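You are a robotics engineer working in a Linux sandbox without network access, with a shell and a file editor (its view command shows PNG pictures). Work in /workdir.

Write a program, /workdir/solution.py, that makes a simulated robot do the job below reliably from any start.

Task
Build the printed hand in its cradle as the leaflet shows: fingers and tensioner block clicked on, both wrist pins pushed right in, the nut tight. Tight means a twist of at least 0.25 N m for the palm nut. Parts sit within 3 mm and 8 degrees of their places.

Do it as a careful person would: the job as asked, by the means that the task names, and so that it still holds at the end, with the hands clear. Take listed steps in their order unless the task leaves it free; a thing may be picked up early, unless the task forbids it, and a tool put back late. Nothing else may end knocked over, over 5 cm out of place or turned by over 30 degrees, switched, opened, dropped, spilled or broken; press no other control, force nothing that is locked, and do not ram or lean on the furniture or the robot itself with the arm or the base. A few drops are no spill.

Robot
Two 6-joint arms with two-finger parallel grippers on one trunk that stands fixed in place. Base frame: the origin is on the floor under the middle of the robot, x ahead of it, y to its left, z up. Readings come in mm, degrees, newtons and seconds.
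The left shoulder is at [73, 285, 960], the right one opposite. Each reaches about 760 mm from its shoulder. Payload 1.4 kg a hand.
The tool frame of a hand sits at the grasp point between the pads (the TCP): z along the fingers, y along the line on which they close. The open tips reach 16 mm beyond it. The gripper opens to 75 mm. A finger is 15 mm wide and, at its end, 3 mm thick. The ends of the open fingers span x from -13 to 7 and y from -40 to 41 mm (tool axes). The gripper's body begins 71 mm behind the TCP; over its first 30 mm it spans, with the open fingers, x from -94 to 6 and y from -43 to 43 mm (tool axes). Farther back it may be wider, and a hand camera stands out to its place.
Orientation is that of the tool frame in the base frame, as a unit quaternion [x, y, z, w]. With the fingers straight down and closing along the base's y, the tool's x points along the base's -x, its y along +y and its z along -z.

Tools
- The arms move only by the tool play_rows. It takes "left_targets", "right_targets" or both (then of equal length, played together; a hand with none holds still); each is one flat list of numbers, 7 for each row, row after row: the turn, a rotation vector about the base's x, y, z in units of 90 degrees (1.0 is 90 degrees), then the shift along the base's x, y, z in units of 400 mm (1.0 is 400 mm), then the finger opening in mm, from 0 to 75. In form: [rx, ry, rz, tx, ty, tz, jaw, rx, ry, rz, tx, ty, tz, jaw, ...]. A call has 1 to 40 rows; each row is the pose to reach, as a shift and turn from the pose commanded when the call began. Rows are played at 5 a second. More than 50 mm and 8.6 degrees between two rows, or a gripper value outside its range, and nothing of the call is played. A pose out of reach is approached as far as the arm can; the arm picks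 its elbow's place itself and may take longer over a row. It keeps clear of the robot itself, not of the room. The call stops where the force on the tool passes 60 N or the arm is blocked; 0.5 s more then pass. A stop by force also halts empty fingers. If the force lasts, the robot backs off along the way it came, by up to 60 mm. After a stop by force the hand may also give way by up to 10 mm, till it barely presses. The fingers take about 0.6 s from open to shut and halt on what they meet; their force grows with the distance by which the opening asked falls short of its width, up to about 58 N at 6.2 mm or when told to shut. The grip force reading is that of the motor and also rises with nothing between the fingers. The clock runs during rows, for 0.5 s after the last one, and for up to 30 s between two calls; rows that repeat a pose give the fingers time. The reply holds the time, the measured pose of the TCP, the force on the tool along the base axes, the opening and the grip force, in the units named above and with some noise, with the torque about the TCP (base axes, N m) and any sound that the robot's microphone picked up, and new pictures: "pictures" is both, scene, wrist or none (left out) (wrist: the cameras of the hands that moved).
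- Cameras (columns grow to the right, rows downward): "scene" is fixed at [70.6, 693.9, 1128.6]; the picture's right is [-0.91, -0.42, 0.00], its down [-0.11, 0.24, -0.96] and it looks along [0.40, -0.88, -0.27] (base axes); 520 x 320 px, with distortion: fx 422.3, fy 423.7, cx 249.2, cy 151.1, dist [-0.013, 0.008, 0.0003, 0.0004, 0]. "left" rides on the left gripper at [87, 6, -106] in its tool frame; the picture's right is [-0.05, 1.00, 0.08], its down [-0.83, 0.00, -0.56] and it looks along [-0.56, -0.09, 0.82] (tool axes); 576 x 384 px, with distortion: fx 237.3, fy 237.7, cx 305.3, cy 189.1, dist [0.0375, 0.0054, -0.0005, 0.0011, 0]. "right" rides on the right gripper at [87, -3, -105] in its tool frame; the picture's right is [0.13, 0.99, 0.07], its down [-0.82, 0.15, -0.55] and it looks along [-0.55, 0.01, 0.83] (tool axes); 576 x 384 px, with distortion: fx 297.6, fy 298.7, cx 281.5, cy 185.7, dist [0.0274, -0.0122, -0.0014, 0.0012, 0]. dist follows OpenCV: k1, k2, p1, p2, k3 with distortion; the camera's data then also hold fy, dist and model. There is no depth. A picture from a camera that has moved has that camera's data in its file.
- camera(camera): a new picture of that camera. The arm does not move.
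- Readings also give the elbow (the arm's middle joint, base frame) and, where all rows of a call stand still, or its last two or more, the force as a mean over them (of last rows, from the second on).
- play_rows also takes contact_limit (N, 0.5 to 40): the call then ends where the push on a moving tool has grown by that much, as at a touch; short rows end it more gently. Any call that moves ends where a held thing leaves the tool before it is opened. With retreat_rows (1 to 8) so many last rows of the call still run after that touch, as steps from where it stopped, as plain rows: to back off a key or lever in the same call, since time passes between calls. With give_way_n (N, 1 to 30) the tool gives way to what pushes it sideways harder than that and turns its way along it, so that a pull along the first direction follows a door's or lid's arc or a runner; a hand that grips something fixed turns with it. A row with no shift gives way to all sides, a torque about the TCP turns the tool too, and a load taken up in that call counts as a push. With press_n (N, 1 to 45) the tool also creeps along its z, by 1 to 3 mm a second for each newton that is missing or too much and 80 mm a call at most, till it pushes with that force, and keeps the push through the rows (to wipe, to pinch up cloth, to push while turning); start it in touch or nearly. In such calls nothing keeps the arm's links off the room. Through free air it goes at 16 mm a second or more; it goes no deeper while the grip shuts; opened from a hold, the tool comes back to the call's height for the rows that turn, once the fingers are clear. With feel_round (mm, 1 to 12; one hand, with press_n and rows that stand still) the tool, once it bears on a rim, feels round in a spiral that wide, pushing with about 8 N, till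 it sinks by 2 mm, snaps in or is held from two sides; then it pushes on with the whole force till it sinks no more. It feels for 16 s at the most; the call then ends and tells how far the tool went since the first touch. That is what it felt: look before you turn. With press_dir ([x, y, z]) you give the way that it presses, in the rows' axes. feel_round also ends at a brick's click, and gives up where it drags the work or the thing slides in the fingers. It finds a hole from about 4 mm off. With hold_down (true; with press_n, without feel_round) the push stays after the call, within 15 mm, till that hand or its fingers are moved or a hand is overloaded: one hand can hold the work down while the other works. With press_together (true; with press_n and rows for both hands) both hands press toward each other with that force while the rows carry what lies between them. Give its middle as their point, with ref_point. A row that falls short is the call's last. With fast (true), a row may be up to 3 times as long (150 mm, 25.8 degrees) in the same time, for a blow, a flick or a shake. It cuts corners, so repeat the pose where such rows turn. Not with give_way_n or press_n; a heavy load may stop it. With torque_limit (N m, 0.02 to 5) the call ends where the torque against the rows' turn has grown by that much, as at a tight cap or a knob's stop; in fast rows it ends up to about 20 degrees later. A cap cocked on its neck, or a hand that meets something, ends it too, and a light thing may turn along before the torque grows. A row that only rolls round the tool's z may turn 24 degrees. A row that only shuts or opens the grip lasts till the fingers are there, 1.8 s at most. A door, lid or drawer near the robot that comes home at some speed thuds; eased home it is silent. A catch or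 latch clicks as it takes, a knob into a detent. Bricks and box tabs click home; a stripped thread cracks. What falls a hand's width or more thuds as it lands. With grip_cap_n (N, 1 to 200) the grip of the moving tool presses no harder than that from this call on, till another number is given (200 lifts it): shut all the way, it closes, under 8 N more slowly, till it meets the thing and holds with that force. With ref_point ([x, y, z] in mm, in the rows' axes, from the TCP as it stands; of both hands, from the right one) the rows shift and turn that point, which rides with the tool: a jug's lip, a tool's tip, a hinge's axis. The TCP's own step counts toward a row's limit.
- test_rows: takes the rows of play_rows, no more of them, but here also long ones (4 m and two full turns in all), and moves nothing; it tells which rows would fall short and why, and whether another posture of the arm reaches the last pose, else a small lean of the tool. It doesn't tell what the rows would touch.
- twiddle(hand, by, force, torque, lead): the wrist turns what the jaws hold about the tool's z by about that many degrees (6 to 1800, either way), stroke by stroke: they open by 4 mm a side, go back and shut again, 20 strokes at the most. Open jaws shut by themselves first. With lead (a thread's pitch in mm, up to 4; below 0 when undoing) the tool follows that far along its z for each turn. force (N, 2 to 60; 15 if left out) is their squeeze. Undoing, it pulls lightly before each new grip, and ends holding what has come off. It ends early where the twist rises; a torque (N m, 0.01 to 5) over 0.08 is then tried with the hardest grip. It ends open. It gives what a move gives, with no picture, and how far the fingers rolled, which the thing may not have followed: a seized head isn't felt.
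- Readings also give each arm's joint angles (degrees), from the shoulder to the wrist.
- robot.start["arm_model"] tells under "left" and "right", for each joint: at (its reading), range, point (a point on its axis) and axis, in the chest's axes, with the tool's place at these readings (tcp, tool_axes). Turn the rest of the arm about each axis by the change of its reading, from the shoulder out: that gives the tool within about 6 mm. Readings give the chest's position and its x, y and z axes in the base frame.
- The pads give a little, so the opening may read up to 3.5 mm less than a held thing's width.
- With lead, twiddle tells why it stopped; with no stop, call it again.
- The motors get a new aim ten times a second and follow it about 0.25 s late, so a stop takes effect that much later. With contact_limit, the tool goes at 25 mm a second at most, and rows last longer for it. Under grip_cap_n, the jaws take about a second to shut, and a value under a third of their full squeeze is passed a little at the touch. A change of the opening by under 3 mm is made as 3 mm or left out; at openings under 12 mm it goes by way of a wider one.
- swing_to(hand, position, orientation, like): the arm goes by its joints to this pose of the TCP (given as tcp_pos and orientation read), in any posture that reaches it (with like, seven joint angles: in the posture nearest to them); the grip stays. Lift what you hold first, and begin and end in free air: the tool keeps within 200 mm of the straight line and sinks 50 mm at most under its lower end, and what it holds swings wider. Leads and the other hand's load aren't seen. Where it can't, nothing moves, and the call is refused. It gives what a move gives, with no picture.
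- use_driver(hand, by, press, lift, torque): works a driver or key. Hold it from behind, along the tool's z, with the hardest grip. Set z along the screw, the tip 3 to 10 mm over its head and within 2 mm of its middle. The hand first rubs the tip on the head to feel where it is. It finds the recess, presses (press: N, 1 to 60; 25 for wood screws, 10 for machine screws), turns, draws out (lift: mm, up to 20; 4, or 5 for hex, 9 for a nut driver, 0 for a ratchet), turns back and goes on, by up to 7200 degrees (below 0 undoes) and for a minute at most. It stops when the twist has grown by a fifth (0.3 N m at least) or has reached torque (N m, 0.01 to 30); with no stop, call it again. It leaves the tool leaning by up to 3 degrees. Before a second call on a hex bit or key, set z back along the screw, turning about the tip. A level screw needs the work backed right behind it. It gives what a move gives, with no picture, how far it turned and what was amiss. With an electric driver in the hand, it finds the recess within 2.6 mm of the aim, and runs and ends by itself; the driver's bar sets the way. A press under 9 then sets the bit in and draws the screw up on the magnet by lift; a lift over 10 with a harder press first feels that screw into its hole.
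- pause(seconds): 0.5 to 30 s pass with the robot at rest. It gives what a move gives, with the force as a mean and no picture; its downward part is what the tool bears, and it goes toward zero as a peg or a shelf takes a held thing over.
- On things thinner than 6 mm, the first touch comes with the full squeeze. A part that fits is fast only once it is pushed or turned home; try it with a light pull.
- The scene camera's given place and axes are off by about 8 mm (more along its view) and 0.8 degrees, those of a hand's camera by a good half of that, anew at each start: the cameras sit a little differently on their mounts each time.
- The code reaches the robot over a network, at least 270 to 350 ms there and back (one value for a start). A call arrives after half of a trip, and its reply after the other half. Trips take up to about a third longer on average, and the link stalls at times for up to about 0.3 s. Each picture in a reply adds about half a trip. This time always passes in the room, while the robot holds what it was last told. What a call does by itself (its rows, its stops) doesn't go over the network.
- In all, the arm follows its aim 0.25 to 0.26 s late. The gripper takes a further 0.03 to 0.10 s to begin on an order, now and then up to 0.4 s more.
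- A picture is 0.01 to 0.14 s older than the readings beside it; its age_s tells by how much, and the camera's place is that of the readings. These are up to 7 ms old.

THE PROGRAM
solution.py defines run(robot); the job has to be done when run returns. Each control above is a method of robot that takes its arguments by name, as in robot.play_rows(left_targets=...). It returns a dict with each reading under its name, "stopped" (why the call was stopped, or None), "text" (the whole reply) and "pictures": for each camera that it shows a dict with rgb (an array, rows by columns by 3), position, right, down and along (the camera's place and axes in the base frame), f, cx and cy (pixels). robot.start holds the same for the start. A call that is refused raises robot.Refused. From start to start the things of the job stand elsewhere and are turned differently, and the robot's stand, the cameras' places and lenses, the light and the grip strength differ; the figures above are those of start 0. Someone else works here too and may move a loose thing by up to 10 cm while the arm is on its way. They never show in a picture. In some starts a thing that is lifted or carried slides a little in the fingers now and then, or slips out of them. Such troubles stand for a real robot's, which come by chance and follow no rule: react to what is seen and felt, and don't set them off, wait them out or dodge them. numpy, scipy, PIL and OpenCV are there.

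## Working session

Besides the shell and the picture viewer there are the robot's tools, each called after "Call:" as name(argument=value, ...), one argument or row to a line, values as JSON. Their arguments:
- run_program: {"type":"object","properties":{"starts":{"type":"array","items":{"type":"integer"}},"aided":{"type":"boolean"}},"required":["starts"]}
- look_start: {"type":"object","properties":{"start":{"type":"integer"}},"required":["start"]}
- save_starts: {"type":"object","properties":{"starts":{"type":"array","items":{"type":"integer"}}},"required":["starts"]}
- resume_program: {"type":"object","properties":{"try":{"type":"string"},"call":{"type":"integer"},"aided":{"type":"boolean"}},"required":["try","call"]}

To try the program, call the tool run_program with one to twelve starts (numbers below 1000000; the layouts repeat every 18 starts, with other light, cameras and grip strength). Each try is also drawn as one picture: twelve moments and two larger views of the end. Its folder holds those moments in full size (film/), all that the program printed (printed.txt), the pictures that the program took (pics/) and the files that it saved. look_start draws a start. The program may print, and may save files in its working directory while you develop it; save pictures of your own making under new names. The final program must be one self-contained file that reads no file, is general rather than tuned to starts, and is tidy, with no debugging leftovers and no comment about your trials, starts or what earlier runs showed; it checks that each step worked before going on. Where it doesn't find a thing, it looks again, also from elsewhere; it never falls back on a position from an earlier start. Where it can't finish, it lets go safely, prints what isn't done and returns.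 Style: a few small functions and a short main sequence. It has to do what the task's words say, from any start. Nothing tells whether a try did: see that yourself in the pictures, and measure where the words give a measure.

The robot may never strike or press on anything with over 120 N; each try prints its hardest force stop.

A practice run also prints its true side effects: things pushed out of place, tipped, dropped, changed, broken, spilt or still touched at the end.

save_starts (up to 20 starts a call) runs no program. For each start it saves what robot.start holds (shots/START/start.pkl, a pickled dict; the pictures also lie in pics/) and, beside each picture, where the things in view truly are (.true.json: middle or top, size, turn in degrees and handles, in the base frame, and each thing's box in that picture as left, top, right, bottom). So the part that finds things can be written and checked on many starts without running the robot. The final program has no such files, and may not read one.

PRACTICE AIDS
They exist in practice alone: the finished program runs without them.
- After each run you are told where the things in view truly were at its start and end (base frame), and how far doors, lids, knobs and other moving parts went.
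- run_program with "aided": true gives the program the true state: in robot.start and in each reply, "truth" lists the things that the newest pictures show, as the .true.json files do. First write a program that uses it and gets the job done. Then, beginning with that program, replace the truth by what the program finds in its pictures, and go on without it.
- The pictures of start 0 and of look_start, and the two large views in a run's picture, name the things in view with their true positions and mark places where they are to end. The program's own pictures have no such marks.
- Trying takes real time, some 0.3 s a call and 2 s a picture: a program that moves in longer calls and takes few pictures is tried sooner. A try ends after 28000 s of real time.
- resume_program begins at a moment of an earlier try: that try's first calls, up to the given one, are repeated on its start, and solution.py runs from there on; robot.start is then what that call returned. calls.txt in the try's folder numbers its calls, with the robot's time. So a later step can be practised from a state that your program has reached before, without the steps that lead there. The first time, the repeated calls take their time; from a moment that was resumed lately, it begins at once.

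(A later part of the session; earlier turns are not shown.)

```bash
cd /workdir && wc -l src/*.py dev/*.py && cat dev/build.sh
```

```text
   175 src/10_geometry.py
   113 src/20_shapes.py
    88 src/30_picture.py
   159 src/40_arm.py
   300 src/50_world.py
   185 src/60_plan.py
   183 src/70_task.py
    50 dev/base0.py
    12 dev/crops.py
    22 dev/fitgrip.py
    17 dev/fitkin.py
    17 dev/fitkin2.py
    60 dev/fitmodel.py
    61 dev/fitparts.py
    18 dev/fk.py
    51 dev/harness.py
    29 dev/ortho.py
    14 dev/plot.py
    86 dev/pm.py
    61 dev/sfm.py
    18 dev/sheet.py
    37 dev/t_detect.py
    18 dev/t_plan.py
    16 dev/x_fric.py
    19 dev/x_survey.py
  1809 total
#!/bin/bash
cd /workdir; cat src/[0-9]*.py > solution.py
for f in "$@"; do if [ $f = dev ]; then cat dev/harness.py >> solution.py; else cat $f >> solution.py; fi; done
python3 -m py_compile solution.py
```

```bash
cd /workdir && cat src/10_geometry.py src/20_shapes.py src/30_picture.py
```

```text
"""Builds the printed hand in its cradle.

Every part is known as a set of convex solids. The hand cameras find the parts by fitting the
edges of these models, which also calibrates the arms, and guide each part into its place.
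Lengths are in mm, angles in degrees, poses are 4 x 4 matrices.
"""
import collections
import functools
import itertools

import cv2
import numpy as np
from numpy.linalg import inv, norm
from scipy import sparse
from scipy.sparse.linalg import spsolve
from scipy.spatial import ConvexHull
from scipy.spatial.transform import Rotation


# ---------------------------------------------------------------- poses

def pose(turn=(0, 0, 0), shift=(0, 0, 0)):
    T = np.eye(4)
    T[:3, :3] = cv2.Rodrigues(np.radians(np.array(turn, float)))[0]
    T[:3, 3] = shift
    return T


def at(x=0.0, y=0.0, z=0.0, yaw=0.0):
    return pose((0, 0, yaw), (x, y, z))


def moved(T, points):
    return np.asarray(points) @ T[:3, :3].T + T[:3, 3]


def twist(T):
    """The six numbers (turn, shift) of a pose."""
    return np.r_[np.degrees(cv2.Rodrigues(T[:3, :3])[0].ravel()), T[:3, 3]]


def untwist(x):
    return pose(x[:3], x[3:6])


def near(A, B, shift, turn):
    difference = twist(inv(A) @ B)
    return norm(difference[3:]) < shift and norm(difference[:3]) < turn


def yaw_of(T):
    return np.degrees(np.arctan2(T[1, 0], T[0, 0]))


def unit(v):
    return v / np.maximum(norm(v, axis=-1, keepdims=True), 1e-9)


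def ramp(value, zero, one):
    return np.clip((value - zero) / (one - zero), 0, 1)


def shifted(T, *steps):
    """The pose T moved to each point of a grid."""
    shifts = np.array(list(itertools.product(*steps)))
    poses = np.tile(T, (len(shifts), 1, 1))
    poses[:, :len(steps), 3] += shifts
    return poses


def around(reach, step):
    return np.arange(-round(reach / step), round(reach / step) + 1) * step


# ---------------------------------------------------------------- solids

def prism(outline, low, high, axis=2):
    """Corners of an outline that is drawn out along one axis."""
    outline = np.array(outline, float)
    return np.vstack([np.insert(outline, axis, level, axis=1) for level in (low, high)])


def box(x0, x1, y0, y1, z0, z1):
    return prism([(x0, y0), (x1, y0), (x1, y1), (x0, y1)], z0, z1)


def circle(a, b, radius, corners=16):
    angle = np.arange(corners) * 2 * np.pi / corners
    return np.c_[a + radius * np.cos(angle), b + radius * np.sin(angle)]


def mirrored(outline, axis):
    outline = np.array(outline, float)
    return np.vstack([outline, outline * np.where(np.arange(outline.shape[1]) == axis, -1, 1)])


class Shape:
    """A union of convex solids, each with its corners and paint, and points along its edges."""

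    def __init__(self, solids, spacing=1.2):
        self.solids = [corners for corners, _ in solids]
        self.paints = np.array([paint for _, paint in solids])
        self.corners = np.vstack(self.solids)
        hulls = [ConvexHull(corners) for corners in self.solids]
        planes = [np.unique(hull.equations.round(5), axis=0) for hull in hulls]
        self.planes = np.vstack(planes)
        self.first_plane = np.cumsum([0] + [len(p) for p in planes[:-1]])
        rows, first = [], 0
        for number, hull in enumerate(hulls):
            for face, corner in np.argwhere(hull.neighbors > np.arange(len(hull.neighbors))[:, None]):
                normals = hull.equations[[face, hull.neighbors[face, corner]], :3]
                a, b = np.delete(hull.simplices[face], corner) + first
                length = norm(self.corners[a] - self.corners[b])
                if normals[0] @ normals[1] < 0.995 and length > 0.4:
                    count = max(1, round(length / spacing))
                    rows += [(a, b, number, (i + 0.5) / count, length / count / spacing, *normals.ravel())
                             for i in range(count)]
            first += len(hull.points)
        rows = np.array(rows)
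        self._keep(rows)
        self._keep(rows[self._exposed()])
        self.middle = (self.corners.min(0) + self.corners.max(0)) / 2
        self.radius = norm(self.corners - self.middle, axis=1).max()
        self.skin, self.skin_paints = self._scatter(hulls)

    def _scatter(self, hulls, count=400):
        """Points all over the surface, and their paints."""
        triangles = np.vstack([hull.points[hull.simplices] for hull in hulls])
        paints = np.repeat(self.paints, [len(hull.simplices) for hull in hulls])
        areas = norm(np.cross(triangles[:, 1] - triangles[:, 0], triangles[:, 2] - triangles[:, 0]), axis=1)
        random = np.random.default_rng(0)
        chosen = random.choice(len(areas), count, p=areas / areas.sum())
        points = np.einsum('ni,nij->nj', random.dirichlet([2, 2, 2], count), triangles[chosen])
        outside = (self.depths(points) < 0.2).sum(1) == 1
        return points[outside], paints[chosen][outside]

    def _keep(self, rows):
        self.rows = rows
        a, b = self.corners[rows[:, :2].T.astype(int)]
        self.points, self.tangents = a + (b - a) * rows[:, 3:4], unit(b - a)
        self.owner, self.share = rows[:, 2].astype(int), np.minimum(rows[:, 4], 1)
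        self.normals = rows[:, 5:].reshape(-1, 2, 3)

    def _exposed(self):
        """Edges that are neither buried in another solid nor flush with one of the same paint."""
        alike = self.paints[self.owner][:, None] == self.paints
        alike[np.arange(len(alike)), self.owner] = False
        keep = self.depths(self.points).min(1) > -0.05
        for face, other in (self.normals.transpose(1, 0, 2), self.normals.transpose(1, 0, 2)[::-1]):
            onward = self.points + 0.3 * unit(other - face * (face * other).sum(1, keepdims=True))
            below, above = self.depths(onward - 0.15 * face), self.depths(onward + 0.15 * face)
            keep &= ~(((below < 0) & alike).any(1) & (above.min(1) > 0))
        return keep

    def depths(self, points):
        """About how far each point lies outside each solid."""
        return np.maximum.reduceat(points @ self.planes[:, :3].T + self.planes[:, 3], self.first_plane, axis=1)

    def hides(self, eye, points, margin=-0.08):
        """Which points lie behind the shape, seen from eye."""
        rate = ((points - eye) @ self.planes[:, :3].T).astype(np.float32) + np.float32(1e-9)
        crossing = (margin - self.planes[:, :3] @ eye - self.planes[:, 3]).astype(np.float32) / rate
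        enter = np.maximum.reduceat(np.where(rate < 0, crossing, 0), self.first_plane, axis=1)
        leave = np.minimum.reduceat(np.where(rate > 0, crossing, 1), self.first_plane, axis=1)
        return (enter < leave).any(1)

    def edges(self, eye, most=5000):
        """Numbers of the edge points that show from eye."""
        facing = np.einsum('nij,nj->ni', self.normals, eye - self.points) > 0
        sharp = (self.normals[:, 0] * self.normals[:, 1]).sum(1) < 0.8
        index = np.flatnonzero((facing[:, 0] != facing[:, 1]) | (sharp & facing[:, 0]))
        index = index[::len(index) // most + 1]
        return index[~self.hides(eye, self.points[index])]


# ---------------------------------------------------------------- the kit
# All parts of a kit grow or shrink together; these are the measures at scale 1. The hand's frame lies between
# the cradle's pegs, with x towards the fingers and y towards the thumb.

FINGERS = {  # knuckle, length of the link, of the tip, and of the cradle's rest
    'green': (at(67.7, -39.1, 0, -12), 38.0, 35.5, 69.5),
    'yellow': (at(75.0, -13.1, 0, -4), 46.4, 42.3, 84.0),
    'orange': (at(77.1, 13.1, 0, 3), 48.7, 45.8, 89.3),
    'red': (at(71.8, 39.1, 0, 10), 44.1, 42.3, 81.8),
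    'purple': (at(22.1, 60.2, 0, 46), 35.7, 33.8, 64.3)}


def finger_section(x, width=8.2, height=18.1):
    k = width / 8.2
    return prism(mirrored([(width, 0), (width, height - 2.4 * k), (4.4 * k, height - 0.4 * k), (0, height)], 0), x, x, 0)


def finger_body(x0, x1):
    return [(np.vstack([finger_section(x0), finger_section(x1)]), 'own')]


def lobe(root, end, height, cut):
    """Outline of a lug with two cut corners."""
    neck = end - cut * np.sign(end - root)
    return [(root, 0), (neck, 0), (end, cut), (end, height - cut), (neck, height), (root, height)]


def fork(x):
    cheeks = [(prism(lobe(x - 8.8, x + 7.3, 13.7, 3.9), 4.1 * side, 8.2 * side, 1), 'own') for side in (1, -1)]
    return cheeks + [(prism(circle(x, 7.7, 1.8, 12), -4.1, 4.1, 1), 'steel')]


def hook():
    return [(prism([(-7.3, 10), (-7.3, 12.6), (-3.3, 16.6), (9, 16.6), (9, 10)], -3.7, 3.7, 1), 'own'),
            (box(-7.3, -2.7, -3.7, 3.7, 2.3, 10), 'own'), (box(2.7, 9, -3.7, 3.7, 2.3, 10), 'own')]


def dot(x, y, radius, top):
    return prism(circle(x, y, radius), top - 1, top + 0.1), 'dot'


def slab(x, y, height):
    return prism(mirrored(mirrored([(x, y - 2.2), (x - 2.2, y)], 0), 1), 0, height), 'own'


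def arch(width, shoulder, top):
    radius = (width ** 2 + (top - shoulder) ** 2) / (2 * (top - shoulder))
    angle = np.linspace(-1, 1, 11) * np.arcsin(width / radius)
    return np.vstack([(-width, 0), np.c_[radius * np.sin(angle), top - radius * (1 - np.cos(angle))], (width, 0)])


def link_solids(length):
    return hook() + finger_body(9, length - 8.8) + fork(length)


def tip_solids(length):
    seam = finger_section(length - 14.6, 8, 17.2)
    cap = np.vstack([seam, finger_section(length - 3.5, 6.8, 14.3), finger_section(length, 4.5, 7.9)])
    return hook() + [(np.vstack([finger_section(9), seam]), 'own'), (cap, 'black')]


def palm_solids():
    solids = [(prism(mirrored([(-12.7, 32.3), (-8.3, 33.54)], 1), 0, 20.7), 'own'),
              (box(41.4, 54.1, -47.6, 47.6, 0, 20.7), 'own'),
              (prism(mirrored([(-8.3, 28), (41.4, 41.8)], 1), 0, 4.1), 'own'),
              (prism(circle(2.2, 0, 7.4), 4.1, 20.7), 'own'),
              (prism(circle(2.2, 0, 3), 20.7, 37.3), 'steel'), (prism(circle(27.7, 0, 3.1), 4.1, 27), 'steel')]
    for side in (1, -1):
        solids += [(prism(np.array([(-8.3, 28), (-8.3, 33.54), (41.4, 47.6), (41.4, 41.8)]) * (1, side), 0, 20.7), 'own'),
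                   (prism(lobe(-16.8, -32.6, 23.7, 4.1) + [(-12.7, 0), (-12.7, 20.7)], 26.3 * side, 32.3 * side, 1), 'own'),
                   dot(0, 22.2 * side, 4.6, 4.1)]
    for colour, (knuckle, *_) in FINGERS.items():
        stub = fork(0) + finger_body(-30 if colour == 'purple' else -24, -8.8) + [dot(-12.3, 0, 3.8, 18.1)]
        solids += [(moved(knuckle, corners), paint) for corners, paint in stub]
    return solids


def cover_solids():
    return [(prism(mirrored([(-11.7, 31.9), (37.3, 45.5), (41.5, 41.3)], 1), 0, 8.4), 'own'),
            dot(2.2, 0, 3.2, 8.4), dot(27.7, 0, 3.2, 8.4)]


def cuff_solids():
    outer, inner = arch(39.9, 25.8, 41.9), arch(35.1, 23.9, 37.1)
    solids = [(prism([*outer[i:i + 2], *inner[i:i + 2]], -46.8, 42.7, 0), 'own') for i in range(len(outer) - 1)]
    for side in (1, -1):
        solids += [(prism(lobe(42.7, 63, 23.6, 2.5), 33.9 * side, 39.9 * side, 1), 'own'),
                   (prism(circle(54.5, 14.3, 3.5), 33.8 * side, 40 * side, 1), 'dot')]
    return solids + [(box(-20, 20, -14, 14, 41.1, 43.1), 'own'), (box(-12.7, 12.7, -7.3, 7.3, 43.1, 52.6), 'own')]


def cradle_solids():
    return ([(box(-145.5, 135.3, -95.2, 132.5, -19.8, -13.9), 'own'), (box(-104.3, -92.3, 52.2, 124.7, -15, -13.8), 'dot'),
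             (box(-132, -1.7, -46.8, 46.8, -13.9, 0), 'rest'), (box(-132, -128, -46.8, 46.8, 0, 4.9), 'rest'),
             (prism(mirrored([(-1.7, 46.8), (66, 55.6)], 1), -13.9, 0), 'rest'),
             (prism(arch(34.3, 22, 36.8), -115.3, -49.8, 0), 'rest')]
            + [(moved(knuckle, box(-28, rest, -9.9, 9.9, -13.9, 0)), 'rest') for knuckle, _, _, rest in FINGERS.values()]
            + [(prism(circle(0, 22.2 * side, 2.7), 0, 8.5), 'steel') for side in (1, -1)])


def jaw_solids(side, opening):
    """The two fingers of a gripper, in its tool frame."""
    sign = 1 if side == 'left' else -1
    tip = [(14.2, -6.4, 0, 2.7), (-12.4, -30.2, 1, 7.45)]
    solids = [box(-45, 5.7, sign * (opening / 2 - 35.1), sign * (opening / 2 + 3), -69.1, -64.3)]
    for way, root in ((sign, [(-49.5, -61.9, 3, 23), (-69.1, -94, 3, 23)]),
                      (-sign, [(-54.5, -65.7, 3, 25.1), (-62.5, -80, 3, 25.1)])):
        rings = [box(back, 5.7, way * (opening / 2 + inner), way * (opening / 2 + outer), z, z)
                 for z, back, inner, outer in tip + root]
        solids += [np.vstack(pair) for pair in zip(rings, rings[1:])]
    return [(corners, 'own') for corners in solids]


# ---------------------------------------------------------------- pictures

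class Picture:
    """A camera picture without its lens distortion, as brightness and two colour differences."""

    def __init__(self, data):
        self.K = np.array([[data['f'], 0, data['cx']], [0, data.get('fy', data['f']), data['cy']], [0, 0, 1]])
        self.size = np.array(data['rgb'].shape[1::-1])
        grid = cv2.initUndistortRectifyMap(self.K, np.array(data.get('dist', np.zeros(5)), float), None, self.K,
                                           tuple(self.size), cv2.CV_32FC2)[0]
        self.rgb = cv2.remap(np.float32(data['rgb']), grid, None, cv2.INTER_CUBIC,
                             borderMode=cv2.BORDER_REPLICATE).clip(0, 255)
        self.free = ((grid > 3) & (grid < self.size - 4)).all(2)
        self.tones = cv2.GaussianBlur(self.rgb, (0, 0), 0.6) @ np.float32([[0.3, 0.59, 0.11], [0.7, -0.59, -0.11],
                                                                          [-0.24, -0.47, 0.71]]).T

    def pixels(self, points):
        return (points / np.maximum(points[..., 2:], 1)) @ self.K[:2].T

    def rays(self, pixels):
        return np.insert(np.asarray(pixels, float), 2, 1, axis=-1) @ inv(self.K).T

    def shows(self, pixels):
        column, row = np.moveaxis(np.clip(np.rint(pixels), 0, self.size - 1).astype(int), -1, 0)
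        return self.free[row, column] & (pixels > 1).all(-1) & (pixels < self.size - 2).all(-1)

    def slopes(self, pixels, across, reach):
        """Edge strength at half-pixel steps across the given places."""
        steps = np.arange(-2 * reach - 2, 2 * reach + 3) / 2
        along = across[:, ::-1] * (1, -1)
        lines = pixels[:, None] + steps[:, None] * across[:, None]
        profile = sum(cv2.remap(self.tones, np.float32(lines + side * along[:, None]), None, cv2.INTER_CUBIC,
                                borderMode=cv2.BORDER_REPLICATE) for side in (-1.2, 0, 1.2)) / 3
        return steps[1:-1], norm(profile[:, 2:] - profile[:, :-2], axis=2) / np.sqrt(profile[:, 1:-1, 0] / 100 + 0.2)

    def nearest_edges(self, pixels, across, reach):
        """Offset to the likeliest edge across each place, and how clear it is (0 to 1)."""
        steps, slope = self.slopes(pixels, across, reach)
        before, middle, after = slope[:, :-2], slope[:, 1:-1], slope[:, 2:]
        clear = np.where((middle >= before) & (middle > after), middle ** 2 / (middle ** 2 + 25), 0)
        best = np.arange(len(pixels)), (clear * middle ** 0.3 * np.exp(-(steps[1:-1] / reach) ** 2)).argmax(1)
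        bend = np.minimum(before[best] - 2 * middle[best] + after[best], -1e-6)
        return steps[1:-1][best[1]] + np.clip(0.25 * (before[best] - after[best]) / bend, -0.5, 0.5), clear[best]

    def outline(self, shape, T, index):
        """Pixels of a shape's edge points at pose T, and the directions across them."""
        points = moved(T, shape.points[index])
        pixels = self.pixels(points)
        along = unit(self.pixels(points + 0.1 * shape.tangents[index] @ T[:3, :3].T) - pixels)
        return points, pixels, along[:, ::-1] * (1, -1)

    @functools.lru_cache(maxsize=40)
    def grain(self, blur):
        """The doubled direction of the edges at each pixel, longer where they are clear."""
        dx, dy = (cv2.Sobel(self.tones, -1, *order) / 8 for order in ((1, 0), (0, 1)))
        power = (dx * dx + dy * dy).sum(2) + 16 * (self.tones[..., 0] / 100 + 0.2)
        grain = np.dstack([(dx * dx - dy * dy).sum(2), 2 * (dx * dy).sum(2)]) * (self.free / power)[..., None]
        return cv2.GaussianBlur(grain, (0, 0), blur)

    def agreement(self, shape, poses, index, blur):
        """How well the given edge points lie on edges of like direction, for many poses."""
        grain = self.grain(blur)
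        ends = np.float32(np.insert([shape.points[index], shape.points[index] + shape.tangents[index]], 3, 1, axis=2))
        scores = []
        for batch in np.array_split(np.float32(self.K @ np.asarray(poses)[:, :3]), len(poses) // 2000 + 1):
            start, end = (p[..., :2] / np.maximum(p[..., 2:], 1) for p in (e @ batch.transpose(0, 2, 1) for e in ends))
            u, v = np.moveaxis(unit(end - start), 2, 0)
            found = cv2.remap(grain, np.ascontiguousarray(start), None, cv2.INTER_LINEAR)
            scores.append((found[..., 0] * (v * v - u * u) - found[..., 1] * 2 * u * v).mean(1))
        return np.concatenate(scores)

    def fit(self, shape, guess, index, spread):
        """The pose that lays the given edge points on the picture's edges, and the weight of its six numbers."""
        T, prior = guess, np.diag(np.array(spread, float) ** -2)
        for reach in (4, 3, 3, 2, 2, 2, 1.5, 1.5):
            points, pixels, across = self.outline(shape, T, index)
            offset, clear = self.nearest_edges(pixels, across, reach)
            pull = across * np.diag(self.K)[:2] / points[:, 2:]
            pull = np.c_[pull, -(pull * points[:, :2]).sum(1) / points[:, 2]] @ T[:3, :3]
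            slopes = np.c_[np.radians(np.cross(shape.points[index], pull)), pull]
            noise = 0.35 * reach
            weight = 0.25 * clear * shape.share[index] * self.shows(pixels) / (noise + offset ** 2 / noise) ** 2
            firmness = slopes.T * weight @ slopes
            step = np.linalg.solve(firmness + prior, slopes.T * weight @ offset - prior @ twist(inv(guess) @ T))
            T = T @ untwist(1.3 * step)
        return T, firmness
```

```bash
cd /workdir && cat src/40_arm.py src/50_world.py
```

```text
# ---------------------------------------------------------------- arms

SET_OFF, UPPER_ARM, FOREARM, WRIST, TOOL = 20.0, 264.0, 252.2, 74.0, np.array([44, 0, 166.3])
LIMITS = np.array([[-140, -85, 13, -86.5, -85, -116], [140, 115, 158, 86.5, 85, 116]])
FRICTION = np.array([0.28, 0.75, 0.3, 0.25, 0.35, 0.35])


def forward(q):
    """The tool's pose, seen from the arm's foot, at joint angles q."""
    lean = np.cumsum(q[1:4])
    wrist = np.array([UPPER_ARM, FOREARM, WRIST]) @ np.exp(1j * np.radians(lean))
    return (at(yaw=q[0]) @ pose((0, lean[2], 0), (SET_OFF + wrist.imag, 0, wrist.real))
            @ pose((q[4], 0, 0)) @ at(yaw=q[5]) @ at(*TOOL))


def inverse(T):
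    """Joint angles for one or many tool poses. Out of reach, the elbow is past its limit."""
    x, y, z = np.moveaxis(T[..., :3, 3] - T[..., :3, :3] @ TOOL, -1, 0)
    bearing = np.arctan2(y, x)
    axes = (T[..., 0, :3] + 1j * T[..., 1, :3]) * np.exp(-1j * bearing)[..., None]
    lean = np.arctan2(axes[..., 2].real, T[..., 2, 2])
    reach = z + 1j * (np.hypot(x, y) - SET_OFF) - WRIST * np.exp(1j * lean)
    elbow = np.arccos(np.clip((abs(reach) ** 2 - UPPER_ARM ** 2 - FOREARM ** 2) / (2 * UPPER_ARM * FOREARM), -1, 0.975))
    shoulder = np.angle(reach / (UPPER_ARM + FOREARM * np.exp(1j * elbow)))
    return np.degrees(np.stack([bearing, shoulder, elbow, (lean - shoulder - elbow + np.pi) % (2 * np.pi) - np.pi,
                                -np.arcsin(axes[..., 2].imag), np.arctan2(axes[..., 0].imag, axes[..., 1].imag)], -1))


def sag(q):
    """How far the joints give under the arm's own weight."""
    upper, fore, hand = np.moveaxis(np.sin(np.radians(np.cumsum(q[..., 1:4], axis=-1))), -1, 0)
    return np.multiply.outer(0.3 * upper + 0.17 * fore, np.eye(6)[1]) + np.multiply.outer(0.45 * hand, np.eye(6)[3])


def camera_pose(data):
    T = at(*data['position'])
    T[:3, :3] = Rotation.from_matrix(np.transpose([data['right'], data['down'], data['along']])).as_matrix()
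    return T


class Arm:
    """One arm. Its poses are true ones: the readings, corrected by what the camera has seen."""

    def __init__(self, robot, side, estimate):
        self.robot, self.side, self.estimate = robot, side, estimate
        self.foot = Frame(estimate, None, at(60, 300 if side == 'left' else -300, 960), (0.3, 0.5, 0.1, 12, 12, 4))
        self.offsets = estimate.unknowns(0.8, 0.8, 0.8, 3, 3, 3)
        self.note(robot.start)
        self.aim, self.jaw, self.view = self.q, 75, None
        bracket = inv(self.foot.base @ forward(self.q)) @ camera_pose(robot.start['pictures'][side])
        self.bracket = Frame(estimate, None, bracket, (0.4, 0.4, 0.4, 8, 8, 15))
        home = np.array([0, 20, 75, 85, 0, 0])
        estimate.learn(self.unknowns(), lambda: np.r_[(self.real(home) - self.foot.base @ forward(home))[:3, 3] / 3, 0, 0, 0])

    def note(self, reply):
        T = at(*reply[self.side + '_tcp_pos'])
        T[:3, :3] = Rotation.from_quat(reply[self.side + '_orientation']).as_matrix()
        self.q, self.opening = inverse(inv(self.foot.base) @ T), reply[self.side + '_opening']
        return reply

    def unknowns(self):
        return np.r_[self.foot.own, self.offsets]

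    def real(self, q):
        return self.foot.pose() @ forward(q + self.estimate.x[self.offsets] + sag(q))

    def find_camera(self, data):
        """Learns from the fingers in a picture how the camera sits on its bracket."""
        picture, jaws = Picture(data), Shape(jaw_solids(self.side, self.opening))
        seen = inv(self.bracket.base)
        poses = shifted(seen, around(12, 1), around(12, 1), around(26, 2))
        index = jaws.edges(self.bracket.base[:3, 3], 400)
        seen = poses[picture.agreement(jaws, poses, index, 2).argmax()]
        for _ in range(2):
            seen, _ = picture.fit(jaws, seen, jaws.edges(inv(seen)[:3, 3]), (0.4, 0.4, 0.4, 5, 5, 5))
        self.estimate.learn(self.bracket.own, lambda: twist(self.bracket.pose() @ seen) / 0.2)
        self.estimate.solve()

    def photograph(self):
        self.view = View(self, self.robot.camera(camera=self.side)['pictures'][self.side], self.opening)
        return self.view

    def correction(self):
        return self.view.tool.local() if self.view else np.eye(4)

    def tool(self):
        return self.real(self.q) @ self.correction()

    def joints(self, T):
        q = inverse(inv(self.foot.pose()) @ T @ inv(self.correction()))
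        readings = q - sag(q) - self.estimate.x[self.offsets]
        readings[..., 2] = np.where(q[..., 2] < LIMITS[0, 2], q[..., 2], readings[..., 2])
        return readings

    def strain(self, T):
        """A cost that grows as the joints near their limits, and is endless beyond them."""
        q = self.joints(T)
        room = np.minimum(q - LIMITS[0], LIMITS[1] - q) / (1, 1, 2.5, 1, 1, 1)
        return np.where(room.min(-1) < 2, np.inf, 12 * (ramp(room, 14, 2) ** 2).sum(-1))

    def play(self, aims, **options):
        """Sends the arm through the given joint angles."""
        start = forward(self.aim)
        rows = [[*twist(T @ inv(start))[:3] / 90, *(T - start)[:3, 3] / 400, self.jaw] for T in map(forward, aims)]
        reply = self.note(self.robot.play_rows(**{self.side + '_targets': np.ravel(rows).tolist()}, **options))
        cut_short = reply['stopped'] or any(key.startswith(self.side + ' hand') for key in reply)
        self.aim = self.q if cut_short else aims[-1]
        return reply

    def follow(self, waypoints, pace=32):
        """Moves through free air by way of the given joint angles."""
        aims = []
        for a, b in itertools.pairwise([self.aim, *np.clip(waypoints, *LIMITS)]):
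            steps = [twist(inv(A) @ B) for A, B in itertools.pairwise(map(forward, np.linspace(a, b, 6)))]
            count = 5 * max(max(norm(step[:3]) / 7, norm(step[3:]) / pace) for step in steps)
            aims += list(np.linspace(a, b, int(count) + 2)[1:])
        for batch in np.array_split(aims, len(aims) // 24 + 1):
            if self.play(batch)['stopped']:
                break
        self.aim = self.q + np.clip(self.aim - self.q, -2 * FRICTION, 2 * FRICTION)

    def glide(self, T):
        """Moves straight to a pose, with each joint aimed ahead by what its friction holds back."""
        start, end = self.tool(), self.joints(T)
        step = twist(inv(start) @ T)
        way = np.clip((end - self.q) / 0.1, -1, 1)
        lag = self.aim - self.q
        lead = way * np.maximum(FRICTION, lag * np.sign(way)) + (1 - abs(way)) * lag
        shares = np.linspace(0, 1, int(norm(step[3:]) / 15) + 2)[1:]
        self.follow([self.joints(start @ untwist(step * share)) + lead for share in shares])

    def settle(self, T, within=0.7):
        for _ in range(8):
            self.glide(T)
            if norm((self.tool() - T)[:3, 3] * (1, 1, 0.7)) < within and near(self.tool(), T, 5, 1):
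                break
        return near(self.tool(), T, 4, 3)

    def aloft(self, T):
        """A pose over T from which the arm can swing round, clear of the table's things and of the trunk."""
        spot = (T - self.foot.base)[:2, 3]
        spot = self.foot.base[:2, 3] + unit(spot) * np.clip(norm(spot), 280, 430)
        return at(*spot - T[:2, 3], max(0, 900 - T[2, 3])) @ T

    def travel(self, T):
        start = self.tool()
        waypoints = [T] if near(start, T, 70, 25) else [self.aloft(start), self.aloft(T), T]
        self.follow(self.joints(np.array(waypoints)))

    def park(self):
        rest = self.real(np.array([70 if self.side == 'left' else -70, 16, 80, 82, 0, 0]))
        if not near(self.tool(), rest, 30, 10):
            self.travel(rest)

    def grip(self, jaw):
        self.jaw = min(jaw, 75)
        return self.play([self.aim] * 3)


# ---------------------------------------------------------------- what has been seen

HUES = {'purple': (265, 35), 'red': (357, 16), 'orange': (21, 14), 'yellow': (47, 16), 'green': (125, 55),
        'blue': (222, 25), 'pink': (335, 20), 'brass': (43, 18)}
ON_TABLE, IN_PLACE = (0.5, 0.5, 30, 50, 50, 0.3), (1, 1, 1.5, 1, 1, 1)
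FIRM, LOOSE = (2, 2, 6, 4, 4, 4), (6, 6, 10, 20, 20, 20)


class Estimate:
    """Robust least squares over everything seen so far."""

    def __init__(self):
        self.x, self.spread, self.facts = np.zeros(0), np.zeros(0), []

    def unknowns(self, *spread):
        self.x, self.spread = np.r_[self.x, np.zeros(len(spread))], np.r_[self.spread, spread]
        return np.arange(len(self.x))[-len(spread):]

    def learn(self, index, misfit):
        """Notes that misfit(), six numbers that depend on the given unknowns, should vanish."""
        now, slopes = misfit(), np.zeros((6, len(index)))
        for column, i in enumerate(index):
            self.x[i] += 0.01
            slopes[:, column] = (misfit() - now) / 0.01
            self.x[i] -= 0.01
        self.facts.append((slopes.ravel(), np.tile(index, 6), [len(index)] * 6, now - slopes @ self.x[index]))

    def solve(self):
        slopes, columns, counts, base = map(np.concatenate, zip(*self.facts))
        slopes = sparse.csr_matrix((slopes, columns, np.r_[0, np.cumsum(counts)]), (len(base), len(self.x)))
        for tolerance in (1000, 100, 20, 20):
            misfit = ((base + slopes @ self.x).reshape(-1, 6) ** 2).sum(1)
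            weighted = slopes.T @ sparse.diags(np.repeat(1 / (1 + misfit / tolerance), 6))
            self.x = spsolve((weighted @ slopes + sparse.diags(self.spread ** -2)).tocsc(), -weighted @ base)


class Frame:
    """A pose that hangs on another one, with six unknown corrections."""

    def __init__(self, estimate, parent, base, spread):
        self.estimate, self.parent, self.base, self.own = estimate, parent, base, estimate.unknowns(*spread)

    def unknowns(self):
        return np.r_[self.parent.unknowns(), self.own] if self.parent else self.own

    def local(self):
        return self.base @ untwist(self.estimate.x[self.own])

    def pose(self):
        return self.parent.pose() @ self.local() if self.parent else self.local()


class Posture:
    """Where an arm's tool truly is at given joint readings."""

    def __init__(self, arm, q):
        self.unknowns, self.pose = arm.unknowns, lambda: arm.real(q)


class Hand:
    """An arm's tool as it stood for its latest picture: what a held thing hangs on."""

    def __init__(self, arm):
        self.unknowns, self.pose = lambda: arm.view.tool.unknowns(), lambda: arm.view.tool.pose()


class View(Picture):
    """A picture of a hand camera, with the gripper blanked out and its grey used to balance the colours."""

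    def __init__(self, arm, data, opening):
        super().__init__(data)
        self.arm = arm
        q = inverse(inv(arm.foot.base) @ camera_pose(data) @ inv(arm.bracket.base))
        self.tool = Frame(arm.estimate, Posture(arm, q), np.eye(4), (0.15, 0.15, 0.15, 0.6, 0.6, 0.6))
        gripper = np.zeros(self.free.shape, np.uint8)
        for corners, _ in jaw_solids(arm.side, opening) + [(box(-94, 2, -48, 48, -110, -70), 'own')]:
            cv2.fillConvexPoly(gripper, cv2.convexHull(np.int32(self.pixels(moved(inv(arm.bracket.pose()), corners)))), 1)
        self.free &= cv2.dilate(gripper, np.ones((7, 7))) == 0
        grey = np.median(unit(self.rgb[gripper > 0] + 2), axis=0)
        self.hsv = cv2.cvtColor(cv2.GaussianBlur(np.float32(self.rgb / grey), (0, 0), 0.8), cv2.COLOR_RGB2HSV)
        self.hsv[..., 2] /= np.median(self.hsv[self.free, 2])

    def camera(self):
        return self.tool.pose() @ self.arm.bracket.pose()

    def likeness(self, colour, pixels):
        """How much the given pixels look like a colour, from 0 to 1."""
        column, row = np.moveaxis(np.clip(np.rint(pixels), 0, self.size - 1).astype(int), -1, 0)
        hue, saturation, value = np.moveaxis(self.hsv[row, column], -1, 0)
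        if colour == 'black':
            return ramp(value, 1.0, 0.4) * ramp(saturation * value, 0.3, 0.1)
        if colour == 'white':
            return ramp(value, 0.5, 1.2) * ramp(saturation, 0.35, 0.08)
        if colour == 'grey':
            return ramp(saturation, 0.35, 0.15)
        middle, width = HUES[colour]
        return np.exp(-(((hue - middle + 180) % 360 - 180) / width) ** 2) * ramp(saturation, 0.1, 0.8 if 0 < middle < 60 else 0.6)


class Thing:
    def __init__(self, name, colour, solids, spacing=1.2):
        self.name, self.colour, self.shape, self.frame = name, colour, Shape(solids, spacing), None
        self.rests = [at(z=-self.shape.corners[:, 2].min())]
        self.least_score = {'white': 0.38, 'black': 0.27, 'brass': 0.27}.get(colour, 0.19)

    def pose(self):
        return self.frame.pose()


class Sighting:
    """A thing fitted into one view. Its pose is the camera's view of it, in the kit's units."""

    def __init__(self, view, thing, guess, index, spread=LOOSE):
        self.view, self.thing, shape = view, thing, thing.shape
        self.pose, self.firmness = view.fit(shape, guess, index, spread)
        self.edges = view.agreement(shape, [self.pose], index, 0.3)[0]
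        pixels = view.pixels(moved(self.pose, shape.skin))
        shown = view.shows(pixels) & ~shape.hides(inv(self.pose)[:3, 3], shape.skin)
        matches = [view.likeness(colour, pixels[shown & (shape.skin_paints == paint)])
                   for paint, colour in (('own', thing.colour), ('black', 'black'))]
        self.colours = min([match.mean() for match in matches if len(match) > 4], default=0)
        self.score = self.edges * np.sqrt(self.colours)


class World:
    def __init__(self, things):
        self.estimate, self.things = Estimate(), things
        self.table = Frame(self.estimate, None, at(400, 0, 742), (0.01, 0.01, 0.01, 0.01, 0.01, 12))
        self.size = self.estimate.unknowns(6)

    @property
    def scale(self):
        return 0.95 + self.estimate.x[self.size[0]] / 100

    @property
    def level(self):
        return self.table.pose()[2, 3]

    def rescaled(self, T, power=1):
        T = np.array(T)
        T[..., :3, 3] *= self.scale ** power
        return T

    def seen_from(self, view, T):
        return self.rescaled(inv(view.camera()) @ T, -1)

    def middle(self, thing):
        return moved(thing.pose(), thing.shape.middle * self.scale)

    def hidden(self, view, points, skip=None, margin=-0.3):
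        """Which points lie behind a thing whose place is known."""
        hidden, eye = np.zeros(len(points), bool), view.camera()[:3, 3]
        rays = unit(points - eye)
        for thing in self.things:
            if thing.frame and thing is not skip:
                close = ~hidden & (norm(np.cross(rays, self.middle(thing) - eye), axis=1) < thing.shape.radius + 5)
                if close.any():
                    inward = inv(thing.pose())
                    hidden[close] = thing.shape.hides(moved(inward, eye) / self.scale,
                                                     moved(inward, points[close]) / self.scale, margin)
        return hidden

    def open_edges(self, view, thing, seen):
        """The edge points of a thing that a view shows, and their share of those that face it."""
        index = thing.shape.edges(inv(seen)[:3, 3])
        points = moved(seen, thing.shape.points[index])
        shown = view.shows(view.pixels(points)) & (points[:, 2] > 20)
        shown[shown] = ~self.hidden(view, moved(view.camera(), points[shown] * self.scale), thing)
        return index[shown], shown.sum() / max(len(index), 1)

    def accept(self, sighting):
        view, frame = sighting.view, sighting.thing.frame
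        ray = sighting.pose[:3, :3].T @ moved(sighting.pose, sighting.thing.shape.middle)
        doubt = inv(sighting.firmness + np.eye(6) * 1e-4) + np.diag([12 / sighting.thing.shape.radius] * 3 + [0.25] * 3) ** 2
        doubt[3:, 3:] += np.outer(ray, ray) * (0.2 / sighting.thing.shape.radius) ** 2
        weight = np.linalg.cholesky(inv(doubt)).T
        index = np.unique(np.r_[view.tool.unknowns(), view.arm.bracket.own, frame.unknowns(), self.size])
        self.estimate.learn(index, lambda: weight @ twist(inv(sighting.pose) @ self.seen_from(view, frame.pose())))

    def put(self, thing, T, parent, spread):
        thing.frame = Frame(self.estimate, parent, inv(parent.pose()) @ T, spread)

    def track(self, view, thing, doubt=3, least=0.35, spread=LOOSE):
        """The thing as a view shows it within doubt of where it is expected; None if too little of it is in sight."""
        seen = self.seen_from(view, thing.pose())
        middle = moved(seen, thing.shape.middle)
        if middle[2] < 0.45 * norm(middle) - thing.shape.radius or norm(middle) > 400 + 3 * thing.shape.radius:
            return None
        index, share = self.open_edges(view, thing, seen)
        if share >= least:
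            steps = around(doubt, max(norm(middle) / 220, doubt / 20))
            poses = shifted(seen, steps, steps)
            seen = poses[view.agreement(thing.shape, poses, index[::len(index) // 200 + 1], 1.2).argmax()]
            index, share = self.open_edges(view, thing, seen)
        return Sighting(view, thing, seen, index, spread) if share >= least else None

    def spots(self, views, thing, centre, reach):
        """Places on the table where the views show a patch of a thing's colour, the clearest first."""
        x, y = np.meshgrid(around(reach[0], 3), around(reach[1], 3))
        points = moved(centre, np.dstack([x, y, 0 * x]))
        points[..., 2] = self.level + 0.6 * np.ptp(thing.shape.corners[:, 2])
        window = np.ones((int(thing.shape.radius / 3) * 2 + 3,) * 2)
        total, weights = np.zeros(x.shape), np.full(x.shape, 0.1)
        for view in views:
            seen = moved(inv(view.camera()), points)
            pixels, distance = view.pixels(seen), norm(seen, axis=2)
            shown = view.shows(pixels) & (seen[..., 2] > 20) & (distance < 500 + 2 * thing.shape.radius)
            like = np.ones(x.shape, np.float32)
            like[shown] = view.likeness(thing.colour, pixels[shown])
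            weight = shown * (300 / distance) ** 2
            total += weight * cv2.morphologyEx(like, cv2.MORPH_TOPHAT, window)
            weights += weight
        like = np.subtract(*[cv2.GaussianBlur(total / weights, (0, 0), thing.shape.radius / k) for k in (10, 3)])
        peaks = (like == cv2.dilate(like, window)) & (like > 0.03)
        return points[peaks][np.argsort(-like[peaks])]

    def witnesses(self, views, thing, spot):
        """The views that show a spot and what lies around it, the nearest first."""
        ring = spot + prism(np.vstack([circle(0, 0, k * thing.shape.radius, 6) for k in (0.3, 0.7)]), 0, 0)
        shares = [(view.shows(view.pixels(moved(inv(view.camera()), ring))) & ~self.hidden(view, ring, thing, 1)).mean()
                  for view in views]
        ranked = [(norm(view.camera()[:3, 3] - spot) / share ** 2, view) for view, share in zip(views, shares) if share > 0.7]
        return [view for distance, view in sorted(ranked, key=lambda pair: pair[0]) if distance < 550 + 3 * thing.shape.radius]

    def examine(self, view, thing, spot, rests):
        """The best sighting of a thing that lies near a spot."""
        shape, trials = thing.shape, []
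        steps = around(4 + shape.radius / 4, max(norm(spot - view.camera()[:3, 3]) / 160, shape.radius / 20))
        for rest, yaw in itertools.product(rests, range(0, 360, 12)):
            T = at(*spot[:2], self.table.pose()[2, 3], yaw) @ self.rescaled(at(*-moved(rest, shape.middle)[:2]) @ rest)
            poses = self.seen_from(view, shifted(T, steps, steps))
            index = shape.edges(inv(poses[len(poses) // 2])[:3, 3], 200)
            scores = view.agreement(shape, poses, index, 1.2)
            trials.append((scores.max(), poses[scores.argmax()]))
        trials = sorted(trials, key=lambda trial: -trial[0])[:4]
        return max((Sighting(view, thing, seen, shape.edges(inv(seen)[:3, 3], 600)) for _, seen in trials),
                   key=lambda sighting: sighting.score)

    def find(self, thing, views, centre, reach, rests):
        """Looks for a thing within reach (x, y) of a pose on the table. Tells whether it was found."""
        best, tried = (thing.least_score, None, []), 0
        for spot in self.spots(views, thing, centre, reach)[:80]:
            witnesses = self.witnesses(views, thing, spot)[:4] if tried < 8 else []
            tried += bool(witnesses)
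            for view in witnesses[:2]:
                self.put(thing, self.grounded(self.examine(view, thing, spot, rests), rests), self.table, ON_TABLE)
                sightings = list(filter(None, (self.track(view, thing, 4, 0.6, FIRM) for view in witnesses)))
                score = sum(sighting.score for sighting in sightings) / (len(sightings) + 0.2)
                best = max(best, (score, thing.frame, sightings), key=lambda trial: trial[0])
        thing.score, thing.frame, sightings = best
        for sighting in sightings:
            self.accept(sighting)
        self.estimate.solve()
        return bool(sightings)

    def grounded(self, sighting, rests):
        """The pose on the table that looks most like a sighting."""
        camera, middle = sighting.view.camera(), sighting.thing.shape.middle * self.scale
        T = camera @ self.rescaled(sighting.pose)
        rest = self.rescaled(max(rests, key=lambda rest: rest[2, :3] @ T[2, :3]))
        ray, middle = moved(T, middle) - camera[:3, 3], moved(rest, middle)
        spot = camera[:3, 3] + ray * (self.level + middle[2] - camera[2, 3]) / ray[2]
        return at(*spot, yaw_of(T @ inv(rest))) @ at(*-middle) @ rest

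    def calibrate(self, views, things):
        """Learns the arms' errors, the table's height and the kit's size from parts that several views show."""
        sightings, known = [], len(self.estimate.facts)
        for thing in things:
            found = [self.examine(view, thing, spot, thing.rests[:1]) for view in views
                     for spot in self.spots([view], thing, at(450, -100), (330, 800))[:2] if self.witnesses([view], thing, spot)]
            best = max(found, key=lambda sighting: sighting.score, default=None)
            if best and best.score > 0.25:
                self.put(thing, self.grounded(best, thing.rests[:1]), self.table, ON_TABLE)
                sightings += [sighting for sighting in found if sighting.score > 0.6 * best.score
                              and near(self.grounded(sighting, thing.rests[:1]), thing.pose(), 80, 20)]
        for _ in range(3):
            del self.estimate.facts[known:]
            for sighting in sightings:
                self.accept(sighting)
            self.estimate.solve()

    def find_fixture(self, thing, views, centre, reach, exact=True):
        """Finds a large thing by its outline, within reach (x, y, turn) of a pose on the table."""
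        for step, blur in ((8, 4), (2, 1.2)):
            poses = np.vstack([shifted(centre @ at(yaw=yaw), around(reach[0], step), around(reach[1], step))
                               for yaw in around(reach[2], step / 2)])
            scores = 0
            for view in views:
                seen = self.seen_from(view, poses @ self.rescaled(thing.rests[0]))
                index = thing.shape.edges(inv(seen[len(seen) // 2])[:3, 3], 150)
                scores += view.agreement(thing.shape, seen, index, blur)
            centre, reach = poses[scores.argmax()], (12, 12, 6)
        self.put(thing, centre @ self.rescaled(thing.rests[0]), self.table, (0.1, 0.1, 10, 30, 30, 1))
        sightings = [sighting for view in views if (sighting := self.track(view, thing, 3, 0.25)) and sighting.edges > 0.2]
        for sighting in sightings if exact else []:
            self.accept(sighting)
        self.estimate.solve()
        return len(sightings) > 1
```

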